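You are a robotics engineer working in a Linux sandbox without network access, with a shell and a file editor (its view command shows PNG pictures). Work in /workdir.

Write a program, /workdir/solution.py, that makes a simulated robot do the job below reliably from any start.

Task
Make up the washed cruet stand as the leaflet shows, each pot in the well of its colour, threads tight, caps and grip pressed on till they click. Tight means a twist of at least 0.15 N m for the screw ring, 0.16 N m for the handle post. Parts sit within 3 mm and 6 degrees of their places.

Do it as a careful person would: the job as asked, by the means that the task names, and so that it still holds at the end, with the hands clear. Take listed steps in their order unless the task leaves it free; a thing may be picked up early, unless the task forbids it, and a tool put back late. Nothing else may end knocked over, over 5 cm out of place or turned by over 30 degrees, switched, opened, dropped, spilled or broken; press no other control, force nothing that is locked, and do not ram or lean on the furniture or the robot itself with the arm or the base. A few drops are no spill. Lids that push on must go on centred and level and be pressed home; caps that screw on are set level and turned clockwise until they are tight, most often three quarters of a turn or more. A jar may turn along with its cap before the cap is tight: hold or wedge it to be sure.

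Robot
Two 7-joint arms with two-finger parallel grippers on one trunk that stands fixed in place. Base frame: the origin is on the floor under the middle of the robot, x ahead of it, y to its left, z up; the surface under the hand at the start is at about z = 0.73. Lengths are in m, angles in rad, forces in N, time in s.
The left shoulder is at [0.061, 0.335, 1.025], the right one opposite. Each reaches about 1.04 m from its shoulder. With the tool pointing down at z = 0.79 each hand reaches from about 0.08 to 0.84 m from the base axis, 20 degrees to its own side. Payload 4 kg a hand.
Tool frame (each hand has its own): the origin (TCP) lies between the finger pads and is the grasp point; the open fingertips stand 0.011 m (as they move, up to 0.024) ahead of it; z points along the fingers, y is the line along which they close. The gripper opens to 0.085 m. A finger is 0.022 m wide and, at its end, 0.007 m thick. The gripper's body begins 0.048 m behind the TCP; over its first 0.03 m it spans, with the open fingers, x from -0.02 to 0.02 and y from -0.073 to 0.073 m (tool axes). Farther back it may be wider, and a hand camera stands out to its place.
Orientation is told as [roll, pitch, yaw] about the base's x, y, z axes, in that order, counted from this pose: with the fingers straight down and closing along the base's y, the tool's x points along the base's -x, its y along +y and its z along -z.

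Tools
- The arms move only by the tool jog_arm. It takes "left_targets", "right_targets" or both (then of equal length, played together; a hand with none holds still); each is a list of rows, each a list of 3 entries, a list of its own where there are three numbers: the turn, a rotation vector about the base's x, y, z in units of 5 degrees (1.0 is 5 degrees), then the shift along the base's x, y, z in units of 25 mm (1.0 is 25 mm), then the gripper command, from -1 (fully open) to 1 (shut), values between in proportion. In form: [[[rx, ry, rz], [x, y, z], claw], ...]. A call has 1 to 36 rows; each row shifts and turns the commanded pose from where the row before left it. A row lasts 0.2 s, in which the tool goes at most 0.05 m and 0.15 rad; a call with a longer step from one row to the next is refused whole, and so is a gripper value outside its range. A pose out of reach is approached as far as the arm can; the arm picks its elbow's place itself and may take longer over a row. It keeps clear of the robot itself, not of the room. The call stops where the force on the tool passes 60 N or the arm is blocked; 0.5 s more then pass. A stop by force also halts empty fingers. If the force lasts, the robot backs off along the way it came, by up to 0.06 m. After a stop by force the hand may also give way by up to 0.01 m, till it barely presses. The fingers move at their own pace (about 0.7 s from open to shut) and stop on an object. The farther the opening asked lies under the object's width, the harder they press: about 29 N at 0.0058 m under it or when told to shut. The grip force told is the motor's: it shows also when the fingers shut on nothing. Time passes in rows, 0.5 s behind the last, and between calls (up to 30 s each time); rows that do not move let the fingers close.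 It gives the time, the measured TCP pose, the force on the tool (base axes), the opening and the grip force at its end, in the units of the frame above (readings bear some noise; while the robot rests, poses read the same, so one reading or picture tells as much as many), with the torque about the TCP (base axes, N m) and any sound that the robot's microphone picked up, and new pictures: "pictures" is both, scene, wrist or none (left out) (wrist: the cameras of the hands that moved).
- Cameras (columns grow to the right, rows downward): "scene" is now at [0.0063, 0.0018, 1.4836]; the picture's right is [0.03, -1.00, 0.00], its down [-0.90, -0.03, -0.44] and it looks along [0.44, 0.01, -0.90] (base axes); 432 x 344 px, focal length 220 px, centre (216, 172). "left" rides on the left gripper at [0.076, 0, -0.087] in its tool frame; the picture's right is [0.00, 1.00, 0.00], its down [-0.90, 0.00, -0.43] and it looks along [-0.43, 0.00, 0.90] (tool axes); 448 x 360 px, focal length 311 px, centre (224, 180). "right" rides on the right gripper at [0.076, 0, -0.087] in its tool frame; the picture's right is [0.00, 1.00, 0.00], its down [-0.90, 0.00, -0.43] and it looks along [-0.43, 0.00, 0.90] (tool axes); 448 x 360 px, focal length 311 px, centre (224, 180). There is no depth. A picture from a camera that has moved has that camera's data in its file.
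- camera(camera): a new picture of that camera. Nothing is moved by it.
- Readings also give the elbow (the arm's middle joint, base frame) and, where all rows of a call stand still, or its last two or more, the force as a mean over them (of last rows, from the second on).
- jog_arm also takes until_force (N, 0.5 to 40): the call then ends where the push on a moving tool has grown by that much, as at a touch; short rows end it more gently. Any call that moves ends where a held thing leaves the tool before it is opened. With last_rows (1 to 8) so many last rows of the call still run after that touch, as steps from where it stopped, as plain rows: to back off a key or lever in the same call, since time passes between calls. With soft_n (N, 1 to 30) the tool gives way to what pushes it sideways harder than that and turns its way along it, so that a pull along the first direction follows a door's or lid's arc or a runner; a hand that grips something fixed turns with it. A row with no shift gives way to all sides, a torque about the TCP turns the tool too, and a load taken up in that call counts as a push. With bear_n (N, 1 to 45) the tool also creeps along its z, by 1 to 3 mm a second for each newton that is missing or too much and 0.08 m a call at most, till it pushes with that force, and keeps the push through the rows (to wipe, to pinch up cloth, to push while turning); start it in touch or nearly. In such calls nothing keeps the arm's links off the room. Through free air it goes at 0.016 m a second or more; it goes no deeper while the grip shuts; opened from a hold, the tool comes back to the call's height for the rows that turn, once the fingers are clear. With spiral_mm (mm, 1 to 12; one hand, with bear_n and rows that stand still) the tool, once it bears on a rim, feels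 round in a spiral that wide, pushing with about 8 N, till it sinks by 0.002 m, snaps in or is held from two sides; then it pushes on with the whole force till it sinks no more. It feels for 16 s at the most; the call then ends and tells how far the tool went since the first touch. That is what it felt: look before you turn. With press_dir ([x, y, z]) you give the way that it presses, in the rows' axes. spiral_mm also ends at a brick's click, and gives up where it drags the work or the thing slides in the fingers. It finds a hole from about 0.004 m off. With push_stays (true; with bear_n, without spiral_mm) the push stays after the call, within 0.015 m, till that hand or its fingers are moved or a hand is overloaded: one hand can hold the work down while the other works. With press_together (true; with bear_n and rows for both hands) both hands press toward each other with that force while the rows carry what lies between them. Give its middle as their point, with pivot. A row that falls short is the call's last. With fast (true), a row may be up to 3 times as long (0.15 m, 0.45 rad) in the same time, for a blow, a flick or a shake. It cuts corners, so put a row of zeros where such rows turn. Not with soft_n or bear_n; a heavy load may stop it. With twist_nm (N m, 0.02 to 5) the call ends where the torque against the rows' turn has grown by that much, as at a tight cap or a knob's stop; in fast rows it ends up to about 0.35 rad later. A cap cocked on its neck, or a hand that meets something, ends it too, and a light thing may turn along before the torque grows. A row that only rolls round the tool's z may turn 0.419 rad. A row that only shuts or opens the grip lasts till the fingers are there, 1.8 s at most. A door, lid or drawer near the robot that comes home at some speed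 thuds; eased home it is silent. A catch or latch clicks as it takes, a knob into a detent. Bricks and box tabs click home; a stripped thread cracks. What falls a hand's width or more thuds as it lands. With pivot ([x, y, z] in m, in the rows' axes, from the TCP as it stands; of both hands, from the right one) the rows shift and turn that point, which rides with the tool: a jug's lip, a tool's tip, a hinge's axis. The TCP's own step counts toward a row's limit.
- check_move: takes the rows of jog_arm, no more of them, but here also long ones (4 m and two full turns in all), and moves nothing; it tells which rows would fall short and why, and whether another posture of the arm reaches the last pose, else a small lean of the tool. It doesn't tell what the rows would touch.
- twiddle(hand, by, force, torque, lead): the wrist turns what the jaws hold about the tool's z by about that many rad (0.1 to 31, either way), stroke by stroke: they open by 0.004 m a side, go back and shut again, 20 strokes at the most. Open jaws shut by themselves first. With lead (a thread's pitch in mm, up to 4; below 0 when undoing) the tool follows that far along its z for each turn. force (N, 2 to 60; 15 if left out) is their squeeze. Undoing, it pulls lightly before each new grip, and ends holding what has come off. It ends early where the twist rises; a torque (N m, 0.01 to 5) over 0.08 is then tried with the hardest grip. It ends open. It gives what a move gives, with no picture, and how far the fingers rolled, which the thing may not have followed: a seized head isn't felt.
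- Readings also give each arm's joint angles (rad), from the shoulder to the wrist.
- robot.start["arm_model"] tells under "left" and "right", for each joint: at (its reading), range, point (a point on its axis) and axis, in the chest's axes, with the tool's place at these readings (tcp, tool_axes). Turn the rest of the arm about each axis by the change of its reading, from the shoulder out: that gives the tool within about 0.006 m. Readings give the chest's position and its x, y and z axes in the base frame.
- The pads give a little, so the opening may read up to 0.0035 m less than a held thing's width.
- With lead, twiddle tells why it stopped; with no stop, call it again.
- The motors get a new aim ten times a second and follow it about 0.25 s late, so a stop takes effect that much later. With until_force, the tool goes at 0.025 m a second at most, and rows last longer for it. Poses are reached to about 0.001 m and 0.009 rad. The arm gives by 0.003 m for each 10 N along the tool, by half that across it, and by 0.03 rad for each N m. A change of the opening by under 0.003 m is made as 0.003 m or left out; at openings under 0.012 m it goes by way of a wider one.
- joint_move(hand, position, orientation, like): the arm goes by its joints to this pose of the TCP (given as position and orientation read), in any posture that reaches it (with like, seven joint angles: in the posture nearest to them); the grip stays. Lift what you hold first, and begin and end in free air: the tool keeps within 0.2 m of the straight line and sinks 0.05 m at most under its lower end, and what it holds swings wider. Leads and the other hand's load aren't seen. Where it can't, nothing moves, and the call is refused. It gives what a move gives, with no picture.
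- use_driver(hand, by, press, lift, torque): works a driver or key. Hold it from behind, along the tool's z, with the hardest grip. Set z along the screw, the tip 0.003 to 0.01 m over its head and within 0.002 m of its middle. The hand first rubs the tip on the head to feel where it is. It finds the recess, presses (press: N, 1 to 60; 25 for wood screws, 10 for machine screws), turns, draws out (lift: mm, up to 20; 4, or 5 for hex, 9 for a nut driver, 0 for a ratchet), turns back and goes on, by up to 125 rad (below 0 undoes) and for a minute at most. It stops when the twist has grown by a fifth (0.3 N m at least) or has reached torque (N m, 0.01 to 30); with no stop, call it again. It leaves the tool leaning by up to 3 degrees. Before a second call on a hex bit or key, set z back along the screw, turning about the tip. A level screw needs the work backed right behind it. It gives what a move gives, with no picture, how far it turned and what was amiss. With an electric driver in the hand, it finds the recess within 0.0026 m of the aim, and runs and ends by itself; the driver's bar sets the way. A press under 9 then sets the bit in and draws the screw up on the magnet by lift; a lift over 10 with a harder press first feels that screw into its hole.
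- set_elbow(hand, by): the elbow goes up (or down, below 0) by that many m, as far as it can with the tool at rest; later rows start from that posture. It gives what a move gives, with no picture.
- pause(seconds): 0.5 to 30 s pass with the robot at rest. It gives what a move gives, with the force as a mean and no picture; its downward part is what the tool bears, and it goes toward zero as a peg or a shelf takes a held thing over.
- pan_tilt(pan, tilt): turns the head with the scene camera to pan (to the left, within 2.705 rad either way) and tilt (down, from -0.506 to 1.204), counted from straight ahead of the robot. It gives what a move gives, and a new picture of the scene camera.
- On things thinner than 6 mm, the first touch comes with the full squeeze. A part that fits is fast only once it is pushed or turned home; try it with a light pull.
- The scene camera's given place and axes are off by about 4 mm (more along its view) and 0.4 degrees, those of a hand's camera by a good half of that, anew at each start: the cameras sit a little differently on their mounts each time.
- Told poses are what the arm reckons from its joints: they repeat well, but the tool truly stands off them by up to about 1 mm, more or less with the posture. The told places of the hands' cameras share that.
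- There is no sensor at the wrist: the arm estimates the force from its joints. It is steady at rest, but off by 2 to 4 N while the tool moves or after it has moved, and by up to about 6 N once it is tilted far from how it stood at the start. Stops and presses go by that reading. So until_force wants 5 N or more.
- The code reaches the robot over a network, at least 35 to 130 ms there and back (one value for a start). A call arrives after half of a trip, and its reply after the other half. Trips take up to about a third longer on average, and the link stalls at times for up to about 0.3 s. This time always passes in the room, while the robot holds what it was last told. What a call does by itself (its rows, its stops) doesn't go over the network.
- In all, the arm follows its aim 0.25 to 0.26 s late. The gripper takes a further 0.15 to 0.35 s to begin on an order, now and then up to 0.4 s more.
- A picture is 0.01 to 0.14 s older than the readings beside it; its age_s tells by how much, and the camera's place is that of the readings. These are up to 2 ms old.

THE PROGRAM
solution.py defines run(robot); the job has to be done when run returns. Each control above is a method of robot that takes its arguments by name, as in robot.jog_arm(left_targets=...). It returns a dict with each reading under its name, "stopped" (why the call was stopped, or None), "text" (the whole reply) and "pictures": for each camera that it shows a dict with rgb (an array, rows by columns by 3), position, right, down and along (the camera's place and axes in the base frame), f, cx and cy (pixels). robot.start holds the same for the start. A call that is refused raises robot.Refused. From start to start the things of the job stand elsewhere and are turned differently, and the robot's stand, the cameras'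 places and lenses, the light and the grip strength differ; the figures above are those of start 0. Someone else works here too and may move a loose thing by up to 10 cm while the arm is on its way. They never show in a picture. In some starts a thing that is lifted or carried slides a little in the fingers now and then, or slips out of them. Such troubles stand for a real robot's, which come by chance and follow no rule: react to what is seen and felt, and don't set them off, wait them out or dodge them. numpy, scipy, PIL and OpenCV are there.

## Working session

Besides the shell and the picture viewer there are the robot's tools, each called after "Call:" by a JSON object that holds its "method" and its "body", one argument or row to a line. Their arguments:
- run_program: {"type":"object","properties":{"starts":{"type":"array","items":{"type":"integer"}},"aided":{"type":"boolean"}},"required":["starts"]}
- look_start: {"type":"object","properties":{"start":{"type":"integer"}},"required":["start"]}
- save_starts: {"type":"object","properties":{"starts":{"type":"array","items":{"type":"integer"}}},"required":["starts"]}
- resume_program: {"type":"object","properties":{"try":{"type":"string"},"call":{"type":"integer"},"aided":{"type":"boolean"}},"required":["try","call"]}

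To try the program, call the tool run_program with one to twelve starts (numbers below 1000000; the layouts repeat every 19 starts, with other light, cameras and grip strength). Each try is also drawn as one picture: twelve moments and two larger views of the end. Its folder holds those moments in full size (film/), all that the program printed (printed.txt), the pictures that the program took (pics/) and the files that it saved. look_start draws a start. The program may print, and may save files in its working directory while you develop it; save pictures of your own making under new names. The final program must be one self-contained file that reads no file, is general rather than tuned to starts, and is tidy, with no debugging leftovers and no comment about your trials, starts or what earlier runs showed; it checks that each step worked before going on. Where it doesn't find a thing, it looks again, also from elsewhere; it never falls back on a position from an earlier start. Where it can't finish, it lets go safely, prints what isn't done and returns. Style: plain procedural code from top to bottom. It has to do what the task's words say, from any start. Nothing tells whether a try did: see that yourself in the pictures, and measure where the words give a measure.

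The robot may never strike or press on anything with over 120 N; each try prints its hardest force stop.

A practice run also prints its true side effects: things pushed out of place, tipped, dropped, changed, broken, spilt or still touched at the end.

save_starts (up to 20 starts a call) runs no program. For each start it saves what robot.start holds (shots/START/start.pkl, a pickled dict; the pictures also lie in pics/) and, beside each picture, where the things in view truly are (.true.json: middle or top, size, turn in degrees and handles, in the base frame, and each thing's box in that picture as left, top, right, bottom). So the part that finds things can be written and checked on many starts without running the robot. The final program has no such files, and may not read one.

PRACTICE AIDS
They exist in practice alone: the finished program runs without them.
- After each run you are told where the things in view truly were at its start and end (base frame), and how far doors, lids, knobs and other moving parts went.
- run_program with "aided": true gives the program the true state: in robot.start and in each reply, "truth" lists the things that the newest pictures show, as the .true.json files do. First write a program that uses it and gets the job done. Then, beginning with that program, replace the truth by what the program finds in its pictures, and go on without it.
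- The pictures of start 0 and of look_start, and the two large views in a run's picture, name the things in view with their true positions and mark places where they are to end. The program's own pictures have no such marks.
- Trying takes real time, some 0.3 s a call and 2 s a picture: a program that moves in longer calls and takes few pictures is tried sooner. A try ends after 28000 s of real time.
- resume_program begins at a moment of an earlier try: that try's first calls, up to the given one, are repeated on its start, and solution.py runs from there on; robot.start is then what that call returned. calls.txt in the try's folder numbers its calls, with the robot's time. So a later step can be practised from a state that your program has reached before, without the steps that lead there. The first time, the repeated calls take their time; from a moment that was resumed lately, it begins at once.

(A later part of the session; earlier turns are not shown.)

```bash
cd /workdir; grep -h RING runs/023_*/out.txt
```

```text
RING wound REL 6 | 20N REL 6 spin 2 (xy 2.0 z -0.1 w 0.4 Mz 0.17) | 26N REL 8 spin 1 (xy 2.7 z -0.4 w 0.4 Mz 0.03) | 32N REL 8 spin 2 (xy 2.1 z -0.2 w 0.4 Mz 0.00) | 32N REL 9 spin 2 (xy 2.3 z -0.4 w 0.4 Mz 0.11) | 40N REL 10 spin 3 (xy 2.0 z -0.5 w 0.8 Mz 0.24) | 40N REL 10 spin 3 (xy 1.7 z -0.5 w 0.8 Mz 0.18)
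RING wound REL 7 | 34N REL 10 spin 2 (xy 2.1 z -0.4 w 0.4 Mz 0.13) | 34N REL 9 spin 2 (xy 3.6 z -0.6 w 0.8 Mz 0.22) | 34N REL 10 spin 1 (xy 3.0 z -0.6 w 0.8 Mz 0.12) | 40N REL 11 spin 1 (xy 2.5 z -0.7 w 0.8 Mz 0.39) | 40N REL 11 spin 2 (xy 2.6 z -0.7 w 0.8 Mz 0.19)
RING wound REL 6 | 20N REL 7 spin 7 (xy 1.2 z 0.0 w 0.0 Mz 0.12) | 26N REL 7 spin 2 (xy 2.0 z -0.6 w 0.3 Mz 0.16) | 32N REL 9 spin 1 (xy 1.7 z -0.6 w 0.3 Mz 0.09) | 32N REL 9 spin 2 (xy 1.8 z -0.3 w 0.3 Mz 0.18) | 40N REL 9 spin 2 (xy 1.6 z -0.5 w 0.6 Mz 0.20) | 40N REL 10 spin 2 (xy 2.0 z -0.3 w 0.6 Mz 0.17)
RING wound REL 6 | 34N REL 8 spin 5 (xy 1.3 z -0.2 w 0.6 Mz 0.28) | 34N REL 8 spin 2 (xy 2.1 z -0.6 w 0.9 Mz 0.20) | 34N REL 9 spin 1 (xy 2.5 z -0.4 w 0.9 Mz 0.14) | 40N REL 9 spin 2 (xy 2.0 z -0.3 w 0.9 Mz 0.24) | 40N REL 10 spin 2 (xy 2.2 z -0.6 w 0.9 Mz 0.27)
RING wound REL -13 | 20N REL -13 spin 6 (xy 1.5 z -0.3 w 0.0 Mz -0.02) | 26N REL -11 spin 3 (xy 1.5 z -0.2 w 0.0 Mz 0.13) | 32N REL -9 spin 3 (xy 1.0 z -0.5 w 0.4 Mz 0.00) | 32N REL -9 spin 2 (xy 1.0 z -0.3 w 0.4 Mz 0.13) | 40N REL -8 spin 2 (xy 1.5 z -0.6 w 0.8 Mz 0.06) | 40N REL -8 spin 3 (xy 1.2 z -0.5 w 0.8 Mz 0.07)
RING wound REL -27 | 34N REL -25 spin 3 (xy 2.6 z -0.3 w 0.4 Mz 0.01) | 34N REL -25 spin 3 (xy 2.3 z -0.2 w -2.8 Mz 0.09) | 34N REL -24 spin 3 (xy 3.9 z -1.0 w -2.4 Mz -0.03) | 40N REL -23 spin 3 (xy 2.8 z -0.7 w 0.4 Mz 0.05) | 40N REL -23 spin 2 (xy 2.3 z -0.3 w 1.2 Mz 0.26)
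RING wound REL nan | 20N REL nan spin 2 (xy 2.3 z -0.3 w 0.0 Mz -0.16) | 26N REL nan spin 2 (xy 2.2 z -0.4 w 0.3 Mz 0.11) | 32N REL nan spin 3 (xy 1.5 z -0.3 w 0.7 Mz -0.05) | 32N REL nan spin 1 (xy 2.0 z -0.5 w 0.7 Mz 0.13) | 40N REL nan spin 2 (xy 3.7 z -0.6 w -1.1 Mz 0.01) | 40N REL nan spin 2 (xy 3.3 z -0.5 w -3.2 Mz -0.16)
RING wound REL 7 | 34N REL 8 spin 3 (xy 1.6 z -0.2 w -4.7 Mz 0.10) | 34N REL 8 spin 3 (xy 1.9 z -0.3 w -4.7 Mz 0.11) | 34N REL 10 spin 2 (xy 1.8 z -0.4 w -2.1 Mz 0.13) | 40N REL 10 spin 3 (xy 2.4 z -0.4 w -1.8 Mz -0.07) | 40N REL 11 spin 1 (xy 2.6 z -0.4 w -3.9 Mz 0.05)
```

```bash
cd /workdir; wc -l dev/src/*; ls runs | tail -20
```

```text
   88 dev/src/10_shapes.py
  137 dev/src/20_arm.py
  109 dev/src/30_clear.py
  179 dev/src/40_motion.py
  232 dev/src/50_edges.py
  103 dev/src/55_find.py
  278 dev/src/57_parts.py
  157 dev/src/60_look.py
  172 dev/src/70_plan.py
  382 dev/src/80_work.py
 1837 total
020_start38
020_start42
020_start49
020_start56
021_start57
021_start58
021_start61
021_start68
022_start60
022_start62
022_start63
022_start66
022_start70
022_start71
022_start73
022_start74
023_start10
023_start60
023_start66
023_start8
```

```bash
cd /workdir; cat dev/src/80_work*
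```

```text
# ---------------------------------------------------------------------------------------------
# Picking up and putting down
# ---------------------------------------------------------------------------------------------

def clear_of(part, p, R, margin):
    """The point over p at which the fingers are by a margin above a part."""
    return p + UP * (skin(part)[:, 2].max() + margin - hand_at(p, R, 0.03)[:, 2].min())


def pick_up(job, part, hold):
    """Looks at the part from above and again from close by, takes it, and checks the grip."""
    hand, planned, p, R = hold.hand, copy_of(part), hold.p, hold.R
    park(job, other_hand(hand))
    job.claw[hand] = hold.width + SPARE
    view = travel(job, hand, p, R, look=R[2, 2] < -0.9)
    for last in (False, True):
        if last:
            view = come_down(job, hand, clear_of(part, p, R, 0.02), R, look=True)
        if view is not None:
            check_on(job, part, [view])
        swing = turn_onto(planned.axis, part.axis)
        p, R = middle_of(part) + swing @ (hold.p - middle_of(planned)), swing @ hold.R
        if (distance(p, hold.p) > 0.015 or angle_between(planned.axis, part.axis) > 0.15
                or hold_cost(job, hand, p, R, hold.width, [part]) == np.inf):
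            raise Trouble('the %s needs another hold' % part.shape)
    rise = unit(UP - R[:, 1] * R[2, 1])
    way = straight(job.aim[hand], p + rise * (job.aim[hand][0] - p)[2] * 0.9, R)
    if jog(job, hand, way + straight(way[-1], p, step=0.005), until_force=8)['stopped']:
        raise Trouble('the fingers met something on their way to the %s' % part.shape)
    jog(job, hand, [0.0])
    if abs(opening_of(job, hand) + 0.0007 - hold.width) > 0.004:
        move(job, hand, [hold.width + SPARE + 0.01] + straight(job.aim[hand], p + 0.08 * UP))
        raise Trouble('the fingers missed the %s' % part.shape)
    p, R = pose(job, hand)
    part.grip_foot = (part.foot - p) @ R * [1, 0, 1]
    part.grip_axis = unit(part.axis @ R * [1, 0, 1])
    part.width, job.held[hand] = opening_of(job, hand), part
    lose(part)


def let_go(job, hand, force=0.0):
    """Eases off, opens the fingers and rises clear of the part; gives the view from there."""
    part, (p, R) = job.held[hand], job.aim[hand]
    eased = (p + GIVE * force * UP, R)
    jog(job, hand, [eased, part.width + SPARE - 0.003])
    job.held[hand] = None
    return move(job, hand, straight(job.aim[hand], clear_of(part, *eased, 0.05)), look=True)


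def put_down(job, hand, polar, step):
    """Lowers the held part onto a free piece of the board, at an angle from upright."""
    part, hold = job.held[hand], free_place(job, hand, polar, step)
    view = travel(job, hand, hold.p, hold.R, look=True)
    fit_in_hand(job, hand, view)
    take_stock(job, [view], hold.spot, (0.1, 0.1))
    lying, p, R = resting(part, polar)
    about = turn_z(hold.yaw)
    lying.foot, lying.axis = hold.spot + about @ lying.foot, about @ lying.axis
    p, R = hold.spot + about @ p, about @ R
    if min(room(job, skin(lying)), room(job, hand_at(p, R, part.width + SPARE))) < 0.001:
        raise Trouble('the place for the %s is not free' % part.shape)
    come_down(job, hand, p + 0.06 * UP, R)
    come_down(job, hand, p + 0.012 * UP, R)
    jog(job, hand, straight(job.aim[hand], p - 0.003 * UP, step=0.002), until_force=5)
    part.foot, part.axis = lying.foot, lying.axis
    if rights_itself(part.shape, polar):
        part.foot, part.axis = np.r_[lying.foot[:2], BOARD_Z], UP
    take_stock(job, [let_go(job, hand)], hold.spot, (0.1, 0.1))


def empty_hands(job, step):
    """Puts down whatever is still held, and notes it if a part has slipped out."""
    for hand, part in job.held.items():
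        if part is None:
            if job.claw[hand] < opening_of(job, hand) - 0.004:
                jog(job, hand, [opening_of(job, hand) + SPARE])
            continue
        jog(job, hand, [job.aim[hand]] * 3)
        part.step = None
        lose(part, pose(job, hand)[0])
        if opening_of(job, hand) < 0.004:
            job.held[hand] = None
        else:
            lean = abs(np.arctan2(part.grip_axis[0], -part.grip_axis[2]))
            put_down(job, hand, min(rests(part.shape), key=lambda polar: abs(polar - lean)
                                    + 0.9 * (polar > 0) * (lean < 1.1)), step)


# ---------------------------------------------------------------------------------------------
# Fitting the parts
# ---------------------------------------------------------------------------------------------

# Screwed parts: how far over their seats the threads meet, and the turns that run them down.
THREADS = {'post': (0.0055, 4.7), 'ring': (0.0062, 3.4)}
SNAP_FITS = ('dust cap', 'grip', 'cap')


def press(job, hand, force, **options):
    """Bears down with a force until the tool has come to rest."""
    jog(job, hand, [job.aim[hand]] * 7, bear_n=force, press_dir=[0, 0, -1], **options)


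def held_foot(job, hand):
    p, R = pose(job, hand)
    return p + R @ job.held[hand].grip_foot


def line_up(job, hand, step):
    """Brings the held part over its seat by two looks at both; gives the tool's pose for the seat."""
    part, under = job.held[hand], below(job, step)
    mouth = max([BOARD_Z + STUD_TOP] + [other.foot[2] + HEIGHT[other.shape] for other in under])
    seat, (_, p, R) = on_tray(job.tray, step.spot, step.height), resting(part, 0.0)
    hold, views = holds_about(job, hand, seat, p, R, part.width, under)[0], []
    hover = (mouth + 0.012 - seat[2]) * UP
    for last in (False, True):
        if hold.cost == np.inf:
            raise Trouble('the hand has no room at the seat of the %s' % part.shape)
        views.append(come_down(job, hand, hold.p + hover, hold.R, look=True) if last
                     else travel(job, hand, hold.p, hold.R, look=True))
        if not fit_in_hand(job, hand, views[-1]) and last:
            raise Trouble('the %s does not show between the fingers' % part.shape)
        if not follow_tray(job, views[-1:]):
            raise Trouble('the tray does not show')
        planned, seat = seat, on_tray(job.tray, step.spot, step.height)
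        if distance(planned, seat) > 0.01:
            return line_up(job, hand, step)
        take_stock(job, views[-1:], seat, (0.12, 0.12))
        _, p, R = resting(part, 0.0)
        hold.p, hold.R = seat + turn_z(hold.yaw) @ p, turn_z(hold.yaw) @ R
        hold.cost = hold_cost(job, hand, hold.p, hold.R, part.width, under)
    move(job, hand, straight(job.aim[hand], hold.p + hover - 0.003 * UP, hold.R))
    return hold.p, hold.R


def insert(job, hand, step):
    """Lowers the held part onto its seat by touch, and feels round if it hangs on a rim."""
    home = BOARD_Z + step.height + THREADS.get(step.shape, [0.0])[0]
    slack = 0.007 if step.shape in SNAP_FITS else 0.0028
    for _ in range(3):
        p, R = line_up(job, hand, step)
        job.snapped = False
        jog(job, hand, straight(job.aim[hand], p - 0.003 * UP, R, step=0.004), until_force=6)
        press(job, hand, 9)
        if held_foot(job, hand)[2] > home + slack:
            press(job, hand, 10, spiral_mm=4)
        if opening_of(job, hand) < job.held[hand].width - 0.004:
            raise Trouble('the %s slipped out' % step.shape)
        if held_foot(job, hand)[2] < home + slack:
            return
    raise Trouble('the %s does not go onto its seat' % step.shape)


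def touch_top(job, hand, part):
    """Sets the fingertips on top of a seated part; gives how high it stands over its seat."""
    arm, opening = job.arms[hand], 0.013 if part.shape == 'ring' else 0.0
    for lean in (0.0,) if part.shape in THREADS else (0.0, 0.15, 0.3):
        R = tool_axes(bearing(arm, part.foot) + np.pi + 0.5, lean)
        p = part.foot + HEIGHT[part.shape] * UP - R @ [-0.011 * (lean > 0), 0, tip_reach(opening)]
        if strain(arm, p + 0.014 * UP, R) < np.inf:
            break
    way = straight(job.aim[hand], np.r_[job.aim[hand][0][:2], p[2] + 0.014])
    move(job, hand, way + sweep(job, hand, way[-1], (p + 0.014 * UP, R)) + [opening])
    jog(job, hand, straight(job.aim[hand], p - 0.006 * UP, step=0.003), until_force=6)
    press(job, hand, 8)
    return pose(job, hand)[0][2] - p[2]


def lift_off(job, hand, force):
    """Takes the fingertips off a part that they have pressed on."""
    p, R = job.aim[hand]
    for _ in range(2):
        if not jog(job, hand, straight(job.aim[hand], p + (GIVE * force + 0.014) * UP))['stopped']:
            return


def wind(job, hand, part, turns, rise):
    """Runs a screwed part down its thread, stroke by stroke, pressing so that nothing turns along.
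    It stands higher than its seat by the given rise at first."""
    (tips, width), arm, turned = GRASP[part.shape], job.arms[hand], 0.0
    while turned < turns:
        left = rise * max(0.0, 1 - turned / (turns - 0.5))
        p = part.foot + (left + tips + tip_reach(width)) * UP
        eased = (job.aim[hand][0] + GIVE * 8 * UP, job.aim[hand][1])
        back = job.now[hand + '_joint angles'][6] * arm.senses[6] + 2.0
        R = tool_axes(np.arctan2(-eased[1][1, 0], -eased[1][0, 0]))
        way = straight(eased, np.r_[p[:2], eased[0][2]], R)
        jog(job, hand, [eased, width + 0.011] + way + swung(way[-1], p, back))
        move(job, hand, straight(job.aim[hand], p) + [0.0])
        if abs(opening_of(job, hand) - width) > 0.004:
            raise Trouble('the fingers missed the %s' % part.shape)
        jog(job, hand, [job.aim[hand]] * 3 + swung(job.aim[hand], job.aim[hand][0], -4.0), bear_n=8)
        turned += 4.0 / (2 * np.pi)
    jog(job, hand, [(job.aim[hand][0] + GIVE * 8 * UP, job.aim[hand][1]), width + 0.011])


def tighten_ring(job, hand, part):
    """With the fingertips bearing hard on the ring, the shaker stays put while it is turned."""
    for stroke in range(3):
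        if stroke:
            touch_top(job, hand, part)
        p, R = job.aim[hand]
        p = p + 0.002 * unit((job.arms[hand].shoulder - p) * [1, 1, 0])
        way = straight(job.aim[hand], p, step=0.0005) + [(p, R)] * 3
        way += swung((p, R), p, -0.4, step=0.06)
        jog(job, hand, way + way[-1:] * 3, bear_n=40)
        lift_off(job, hand, 40)


def tighten_post(job, part):
    """The fingers slip on the shaft, so the last twist is given from the side, on the foot."""
    centre, width, holds = part.foot + 0.011 * UP, 2 * RADIUS['post'], []
    for hand, lean in product(HANDS, np.radians((-38, -45, 50, 57))):
        R = tool_axes(0.0, lean)
        p = (0.004 - tip_reach(width)) * R[:, 2]
        for hold in holds_about(job, hand, centre, p, R, width, [part])[:8]:
            end = swung((hold.p, hold.R), centre, -0.3)[-1]
            hold.cost += hold_cost(job, hand, *end, width, [part]) + abs(lean)
            holds.append(hold)
    hold = min(holds, key=lambda hold: hold.cost + 3 * is_parked(job, hold.hand))
    if hold.cost == np.inf:
        raise Trouble('neither hand has room at the foot of the post')
    hand, stroke = hold.hand, swung((hold.p, hold.R), centre, -0.3, step=0.05)
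    park(job, other_hand(hand))
    job.claw[hand] = width + SPARE
    travel(job, hand, hold.p, hold.R)
    come_down(job, hand, hold.p + 0.03 * UP, hold.R)
    move(job, hand, straight(job.aim[hand], hold.p, hold.R, step=0.01))
    for _ in range(2):
        jog(job, hand, [0.0])
        jog(job, hand, stroke + [width + SPARE] + stroke[::-2] + [(hold.p, hold.R)])
    move(job, hand, straight(job.aim[hand], hold.p + 0.05 * UP, step=0.02))


def screw_home(job, hand, part):
    """Turns a part that sits on its thread until it is down, and then tight."""
    rise, turns = THREADS[part.shape]
    job.held[hand] = None
    for _ in range(3):
        wind(job, hand, part, turns, rise)
        rise, turns = touch_top(job, hand, part), 1.2
        if rise < 0.002:
            break
        lift_off(job, hand, 8)
    else:
        job.faults.append('the %s is not screwed down' % part.shape)
        return
    if part.shape == 'ring':
        tighten_ring(job, hand, part)
    else:
        lift_off(job, hand, 8)
        tighten_post(job, part)


def push_home(job, hand, part):
    """Presses the held part home, a snap fit until it clicks; gives the view after letting go."""
    force = 9 if part.step.height < WELL_RIM else 13
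    for force in ((18, 24) if part.shape in SNAP_FITS else (force,)):
        press(job, hand, force)
        if job.snapped:
            break
    return let_go(job, hand, force)


def click_home(job, hand, part):
    """Presses harder than the grip can bear, with the fingertips on top of the part."""
    touch_top(job, hand, part)
    press(job, hand, 36)
    lift_off(job, hand, 36)
    if not job.snapped:
        job.faults.append('the %s was not heard to click' % part.shape)


def shows_seated(job, part, views):
    trial = fit_part(copy_of(part), views, located(job, [part]), level=True)
    return trial.share > 0.2 and distance(trial.foot, part.foot) < 0.003


def view_over(job, hand, part):
    return view_of(job, hand, part.foot, bearing(job.arms[hand], part.foot) + np.pi)


def make_fast(job, hand, part):
    """Screws or presses home a part that is on its seat, and looks whether it is there."""
    views = []
    if part.shape in THREADS:
        screw_home(job, hand, part)
    elif job.held[hand] is part:
        views = [push_home(job, hand, part)]
    if part.shape in SNAP_FITS and not job.snapped:
        click_home(job, hand, part)
        views = []
    views = views or [view_over(job, other_hand(hand) if is_parked(job, hand) else hand, part)]
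    follow_tray(job, views)
    if not shows_seated(job, part, views):
        views = look_round(job, part.foot)
        follow_tray(job, views)
        if not shows_seated(job, part, views):
            part.step = None
            lose(part)
            raise Trouble('the %s is not in its place' % part.shape)


def bring(job, part, step):
    """Takes a loose part onto its seat and gives the hand that holds it there. A part that lies,
    or stands badly for that, is only put down in a better way."""
    if tilt_of(part) > LEVEL:
        check_on(job, part, look_round(job, middle_of(part)))
    hold = choose_hold(job, part, step)
    pick_up(job, part, hold)
    if hold.polar is not None:
        put_down(job, hold.hand, hold.polar, step)
        return None
    insert(job, hold.hand, step)
    part.step, part.axis, part.foot = step, UP, on_tray(job.tray, step.spot, step.height)
    return hold.hand


def make_step(job, step):
    """Does one step of the leaflet, starting afresh after any trouble; gives whether it is done.
    The more attempts fail, the more the choice among the holds is left to chance."""
    for attempt in range(16):
        job.whim = 0.5 * max(0, attempt - 4)
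        try:
            empty_hands(job, step)
            part = next((part for part in seated(job) if part.step is step), None)
            if part is not None:
                hand = min(HANDS, key=seating_costs(job, step)[0].get)
                follow_tray(job, [view_over(job, hand, part)])
            else:
                part = find_part(job, step)
                if part is None:
                    return False
                hand = bring(job, part, step)
            if hand is not None:
                make_fast(job, hand, part)
                return True
        except (Trouble, job.robot.Refused) as trouble:
            print('trouble:', trouble)
    return False


def give_up(job, step):
    """Lets go of what is still held, if need be by lowering it where it is."""
    try:
        empty_hands(job, step)
    except (Trouble, job.robot.Refused):
        for hand in [hand for hand in HANDS if job.held[hand] is not None]:
            low = np.r_[job.aim[hand][0][:2], TABLE_Z]
            jog(job, hand, straight(job.aim[hand], low, step=0.005), until_force=6)
            jog(job, hand, [job.held[hand].width + SPARE])
            job.held[hand] = None


def run(robot):
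    start = robot.start
    steps = [Thing(shape=s, colour=c, spot=spot, height=z) for s, c, spot, z in STEPS]
    job = Thing(robot=robot, now=start, snapped=False, surveys=0, faults=[], arms={}, aim={},
                claw={}, held={}, mounts={}, whim=0.0, dice=np.random.default_rng(0),
                parts=[Thing(shape=step.shape, colour=step.colour, step=None, foot=None, axis=UP,
                             views=[], score=0.0, last_seen=None) for step in steps])
    for hand in HANDS:
        job.arms[hand] = read_arm(start['arm_model'][hand], np.array(start['chest position']))
        job.aim[hand], job.claw[hand] = pose(job, hand), FULL_OPEN
        job.held[hand], job.mounts[hand] = None, np.zeros(6)
    try:
        first_look(job)
        while steps and make_step(job, steps[0]):
            steps.pop(0)
        if steps:
            give_up(job, steps[0])
        for hand in HANDS:
            park(job, hand)
    except (Trouble, robot.Refused) as trouble:
        print('trouble:', trouble)
    for step in steps:
        print('not done: the %s %s for the %s spot' % (step.colour, step.shape, step.spot))
    for fault in job.faults:
        print('not done:', fault)
    if not steps and not job.faults:
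        print('the cruet stand is made up')
```

```bash
cd /workdir; cat dev/exp_ring.py; cat dev/dbg.py; cat dev/rel.py; cat dev/tr.py
```

```text
_ms2=make_step
def make_step(job,step):
    return _ms2(job,step) if step.shape in('shaker','sifter','ring') else True
def _yaws(job,hand,part):
    ask(job,'jog_arm',**{hand+'_targets':[[[0,0,0],[0,0,0],float(1-2*job.claw[hand]/FULL_OPEN)]]},pictures='wrist')
    near=lambda t:np.hypot(*(np.array(t['centre'])-part.foot)[:2])<.01
    r=[t['yaw'] for t in _TRUTH[0] if t['name']=='screw ring' and near(t)]; s=[t['yaw'] for t in _TRUTH[0] if 'shaker' in t['name'] and near(t)]
    return (r+[np.nan])[0],(s+[np.nan])[0]
_in=insert
def insert(job,hand,step):
    _in(job,hand,step)
    if step.shape=='ring':
        r,s=_yaws(job,hand,Thing(foot=on_tray(job.tray,step.spot))); job.rel0=r-s
def tighten_ring(job,hand,part):
    lift_off(job,hand,8); r0,s0=_yaws(job,hand,part); out=['wound REL %.0f'%((job.rel0-(r0-s0)+180)%360-180)]
    for force in ((20,26,32,32,40,40) if part.step.spot=='blue' else (34,34,34,40,40)):
        touch_top(job,hand,part)
        p,R=job.aim[hand]; p0=pose(job,hand)[0]; w0=opening_of(job,hand)
        p=p+0.00005*force*unit((job.arms[hand].shoulder-p)*[1,1,0])
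        way=straight(job.aim[hand],p,step=0.0005)+[(p,R)]*3
        way+=swung((p,R),p,-0.4,step=0.06)
        jog(job,hand,way+way[-1:]*3,bear_n=force); d=pose(job,hand)[0]-p0; w=opening_of(job,hand)-w0; M=job.now[hand+'_moment'][2]
        lift_off(job,hand,force); r,s=_yaws(job,hand,part)
        out.append('%dN REL %.0f spin %.0f (xy %.1f z %.1f w %.1f Mz %.2f)'%(force,(job.rel0-(r-s)+180)%360-180,(s0-s+180)%360-180,1000*np.hypot(*d[:2]),1000*d[2],1000*w,M)); s0=s
    log('RING',' | '.join(out))
_pr=print
def print(*a):
    if 'not done' not in a[0]: _pr(*a)
# ---- development logging (not part of the final program)
import sys as _sys, pickle as _pickle, time as _time, json as _json, builtins as _bi, traceback as _tb
_LOG=open('out.txt','w',buffering=1); _N=[0]; _TRUTH=[[]]; _JOB=[None]
_TN={'handle post':'post','brown cruet':'cruet','green cruet':'cruet','white shaker':'shaker','blue shaker':'shaker','red chilli pot':'chilli pot','yellow toothpick pot':'toothpick pot','steel liner':'liner','pourer':'pourer','sifter':'sifter','screw ring':'ring','dust cap':'dust cap','wooden grip':'grip','red lid':'lid','yellow cap':'cap'}
def log(*a): _bi.print(*a,file=_LOG)
def print(*a): log('!!',*a); _bi.print(*a)
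def _mm(v): return '[%s]'%' '.join('%.1f'%(1000*x) for x in v)
def _true(shape,mid):
    T=[t for t in _TRUTH[0] if _TN.get(t['name'])==shape]
    return min(T,key=lambda t:distance(np.array(t['centre']),mid)) if T else None
def _err(shape,foot,axis):
    mid=foot+axis*HEIGHT[shape]/2; t=_true(shape,mid)
    return 'tilt %.1f'%np.degrees(angle_between(axis,UP))+('' if t is None else '/%.1f est-true %s yaw %s'%(t['tilt'],_mm(mid-t['centre']),t.get('yaw')))
def _terr(tray):
    T=[t for t in _TRUTH[0] if 'tray' in t['name']]
    return '%s %.2f'%(_mm(tray.foot[:2]),np.degrees(tray.yaw))+(' est-true %s %.2f'%(_mm(tray.foot[:2]-T[0]['centre'][:2]),np.degrees(wrap(tray.yaw-np.radians(T[0]['yaw'])))) if T else '')
_ask=ask
def ask(job,tool,**k):
    _JOB[0]=job
    try: r=_ask(job,tool,**k)
    except job.robot.Refused as e:
        log('   REFUSED',tool,e); raise
    if tool!='check_move': _N[0]+=1
    if r.get('truth') and r.get('pictures'): _TRUTH[0]=r['truth']
    hs=[h for h in HANDS if h+'_targets' in k or k.get('hand')==h]
    known=('time','left_','right_','chest','head','left j','right j','pictures')
    extra=[l.replace("; the commanded pose now lies on the row's line, as far along as the tool got",'') for l in r['text'].split('\n') if l and not l.startswith(known)]
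    opts={a:b for a,b in k.items() if not a.endswith('targets') and a not in('hand','position','orientation','like','press_dir') and b!='none'}
    s=' '.join('%s n%d p%s o%s F%s M%s w%.1f q%s'%(h[0],len(k.get(h+'_targets',[])),r[h+'_position'],r[h+'_orientation'],r[h+'_wrist_force'],r[h+'_moment'],r[h+'_gripper_width']*1000,np.round(r[h+'_joint angles'],1).tolist()) for h in hs).replace(', ',' ')
    who=[f.name for f in _tb.extract_stack()[::-1] if f.name not in('ask','jog','move','_w','travel','press','joint_go','<listcomp>')][0]
    log('   #%d %.0fs %s %s'%(_N[0],job.now['time'],who,tool if tool!='jog_arm' else ''),s,opts or '',extra or '')
    for c,p in (r.get('pictures') or {}).items():
        st=dict(parts=[{a:b for a,b in vars(x).items() if a!='views'}|{'step':x.step and vars(x.step),'held':[h for h in HANDS if job.held[h] is x]} for x in job.parts],mounts=job.mounts,**{a:vars(getattr(job,a)) for a in('tray','board','leaflet') if hasattr(job,a)})
        with open('pics.pkl','ab') as f: _pickle.dump(dict(n=_N[0],cam=c,who=who,pic=p,truth=r.get('truth'),state=st,r={a:b for a,b in job.now.items() if a not in('pictures','truth','text')}),f)
    return r
def _after(name,say):
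    f=globals()[name]
    def _w(*a,**k):
        t0=_time.process_time(); r=f(*a,**k)
        try: s=say(r,*a,**k)
        except Exception as e: s='LOGFAIL %r'%e
        if s: log(' %s:'%name,s,'(%.1fs)'%(_time.process_time()-t0) if _time.process_time()-t0>3 else '')
        return r
    globals()[name]=_w
def _pp(p): return '%s %s %s'%(p.colour,p.shape,'lost' if p.foot is None else '%s sh %.2f sc %.1f %s'%(_mm(p.foot),getattr(p,'share',0),p.score,_err(p.shape,p.foot,p.axis)))
_SH={}
_fs=fit_slab
def fit_slab(*a,**k):
    r=_fs(*a,**k); _SH['slab']=_SH.get('slab',[])+[round(float(r),2)]; return r
_al=align
def align(*a,**k):
    r=_al(*a,**k); _SH['al']=(_SH.get('al',[])+[round(float(r[1]),2)])[-10:]; return r
def _held(job,hand):
    x=job.held[hand]; p,R=pose(job,hand)
    return '%s grip %s ax %.1f %s'%(x.shape,_mm(x.grip_foot),np.degrees(np.arctan2(-x.grip_axis[0],-x.grip_axis[2])),_err(x.shape,p+R@x.grip_foot,R@x.grip_axis))
_after('first_look',lambda r,job:'tray '+_terr(job.tray)+' shares %s\n   '%_SH.pop('slab')+'\n   '.join(_pp(p) for p in job.parts))
_after('settle',lambda r,job,part:_pp(part))
_after('fit_in_hand',lambda r,job,hand,view:'%s %s %s'%(r,_SH['al'][1::2],_held(job,hand)))
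_after('follow_tray',lambda r,job,views:'%s %s %s'%(r,_SH.pop('slab'),_terr(job.tray)))
_after('choose_hold',lambda r,job,part,step:'%s %s cost %.1f polar %s tool %.0f'%(_pp(part),r.hand,r.cost,r.polar,np.degrees(np.arccos(min(1,-r.R[2,2])))))
_after('insert',lambda r,job,hand,step:'foot over seat %s'%_mm(held_foot(job,hand)-on_tray(job.tray,step.spot,step.height)))
_after('touch_top',lambda r,job,hand,part:'%s %.1f'%(part.shape,1000*r))
_after('shows_seated',lambda r,job,part,views:'%s %s %s'%(r,_SH['al'][-1],_err(part.shape,part.foot,part.axis)))
_ts=take_stock
def take_stock(job,views,centre,half):
    old={p:p.foot for p in job.parts}; t0=_time.process_time(); r=_ts(job,views,centre,half)
    ch=[p for p in job.parts if old[p] is not None and p.foot is not None and distance(old[p],p.foot)>1e-9 or (old[p] is None)!=(p.foot is None)]
    if (r or ch) and len(ch)<10: log(' take_stock: gone',[p.shape for p in r],'changed',['%s by %s'%(_pp(p),old[p] is not None and _mm(p.foot-old[p])) for p in ch],'%.1fs'%(_time.process_time()-t0))
    return r
_ms=make_step
def make_step(job,step):
    log('STEP',step.colour,step.shape,step.spot); return _ms(job,step)
from lib import *
import sys,glob
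for d in sorted(g for a in sys.argv[1:] for g in glob.glob(f'runs/{a}*')):
    P=pics(d[5:]); tray=None; out=[]
    for e in P:
        T=e['truth'] or []
        if e['who'] not in('line_up','view_of','let_go'): continue
        s=[]
        for t in T:
            if t['name']=='handle post' and t['centre'][2]>.82: s.append('post %d z%.1f'%(t['yaw'],t['centre'][2]*1000))
            if 'shaker' in t['name'] and t['centre'][2]>.785:
                for u in T:
                    if u['name']=='screw ring' and np.hypot(*(np.array(u['centre'])-t['centre'])[:2])<.005: s.append('%s %d rel %d z%.1f'%(t['name'][0],t['yaw'],(u['yaw']-t['yaw'])%360,u['centre'][2]*1000))
        if s and (not out or out[-1][1]!=s): out.append((e['n'],s))
    print(d); [print('  ',o) for o in out[:14]]
import re,glob,sys,numpy as np
for f in sorted(g for a in sys.argv[1:] for g in glob.glob(f'runs/{a}*/out.txt')):
    L=[l for l in open(f) if l.startswith('   #')]; out=[]
    for a,b in zip(L,L[1:]):
        if ' tighten_ring ' in b:
            g=lambda l:(np.array(re.search(r' p\[(.*?)\]',l)[1].split(),float)*1000,float(re.search(r' w([\d.]+)',l)[1]),np.array(re.search(r'F\[(.*?)\]',l)[1].split(),float))
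            (p0,w0,_),(p1,w1,F)=g(a),g(b); out.append('%.1f/%.1f/%.1f/%.0f'%(np.hypot(*(p1-p0)[:2]),(p1-p0)[2],w1-w0,np.hypot(*F[:2])))
    print(f[5:-8],' '.join(out))
```

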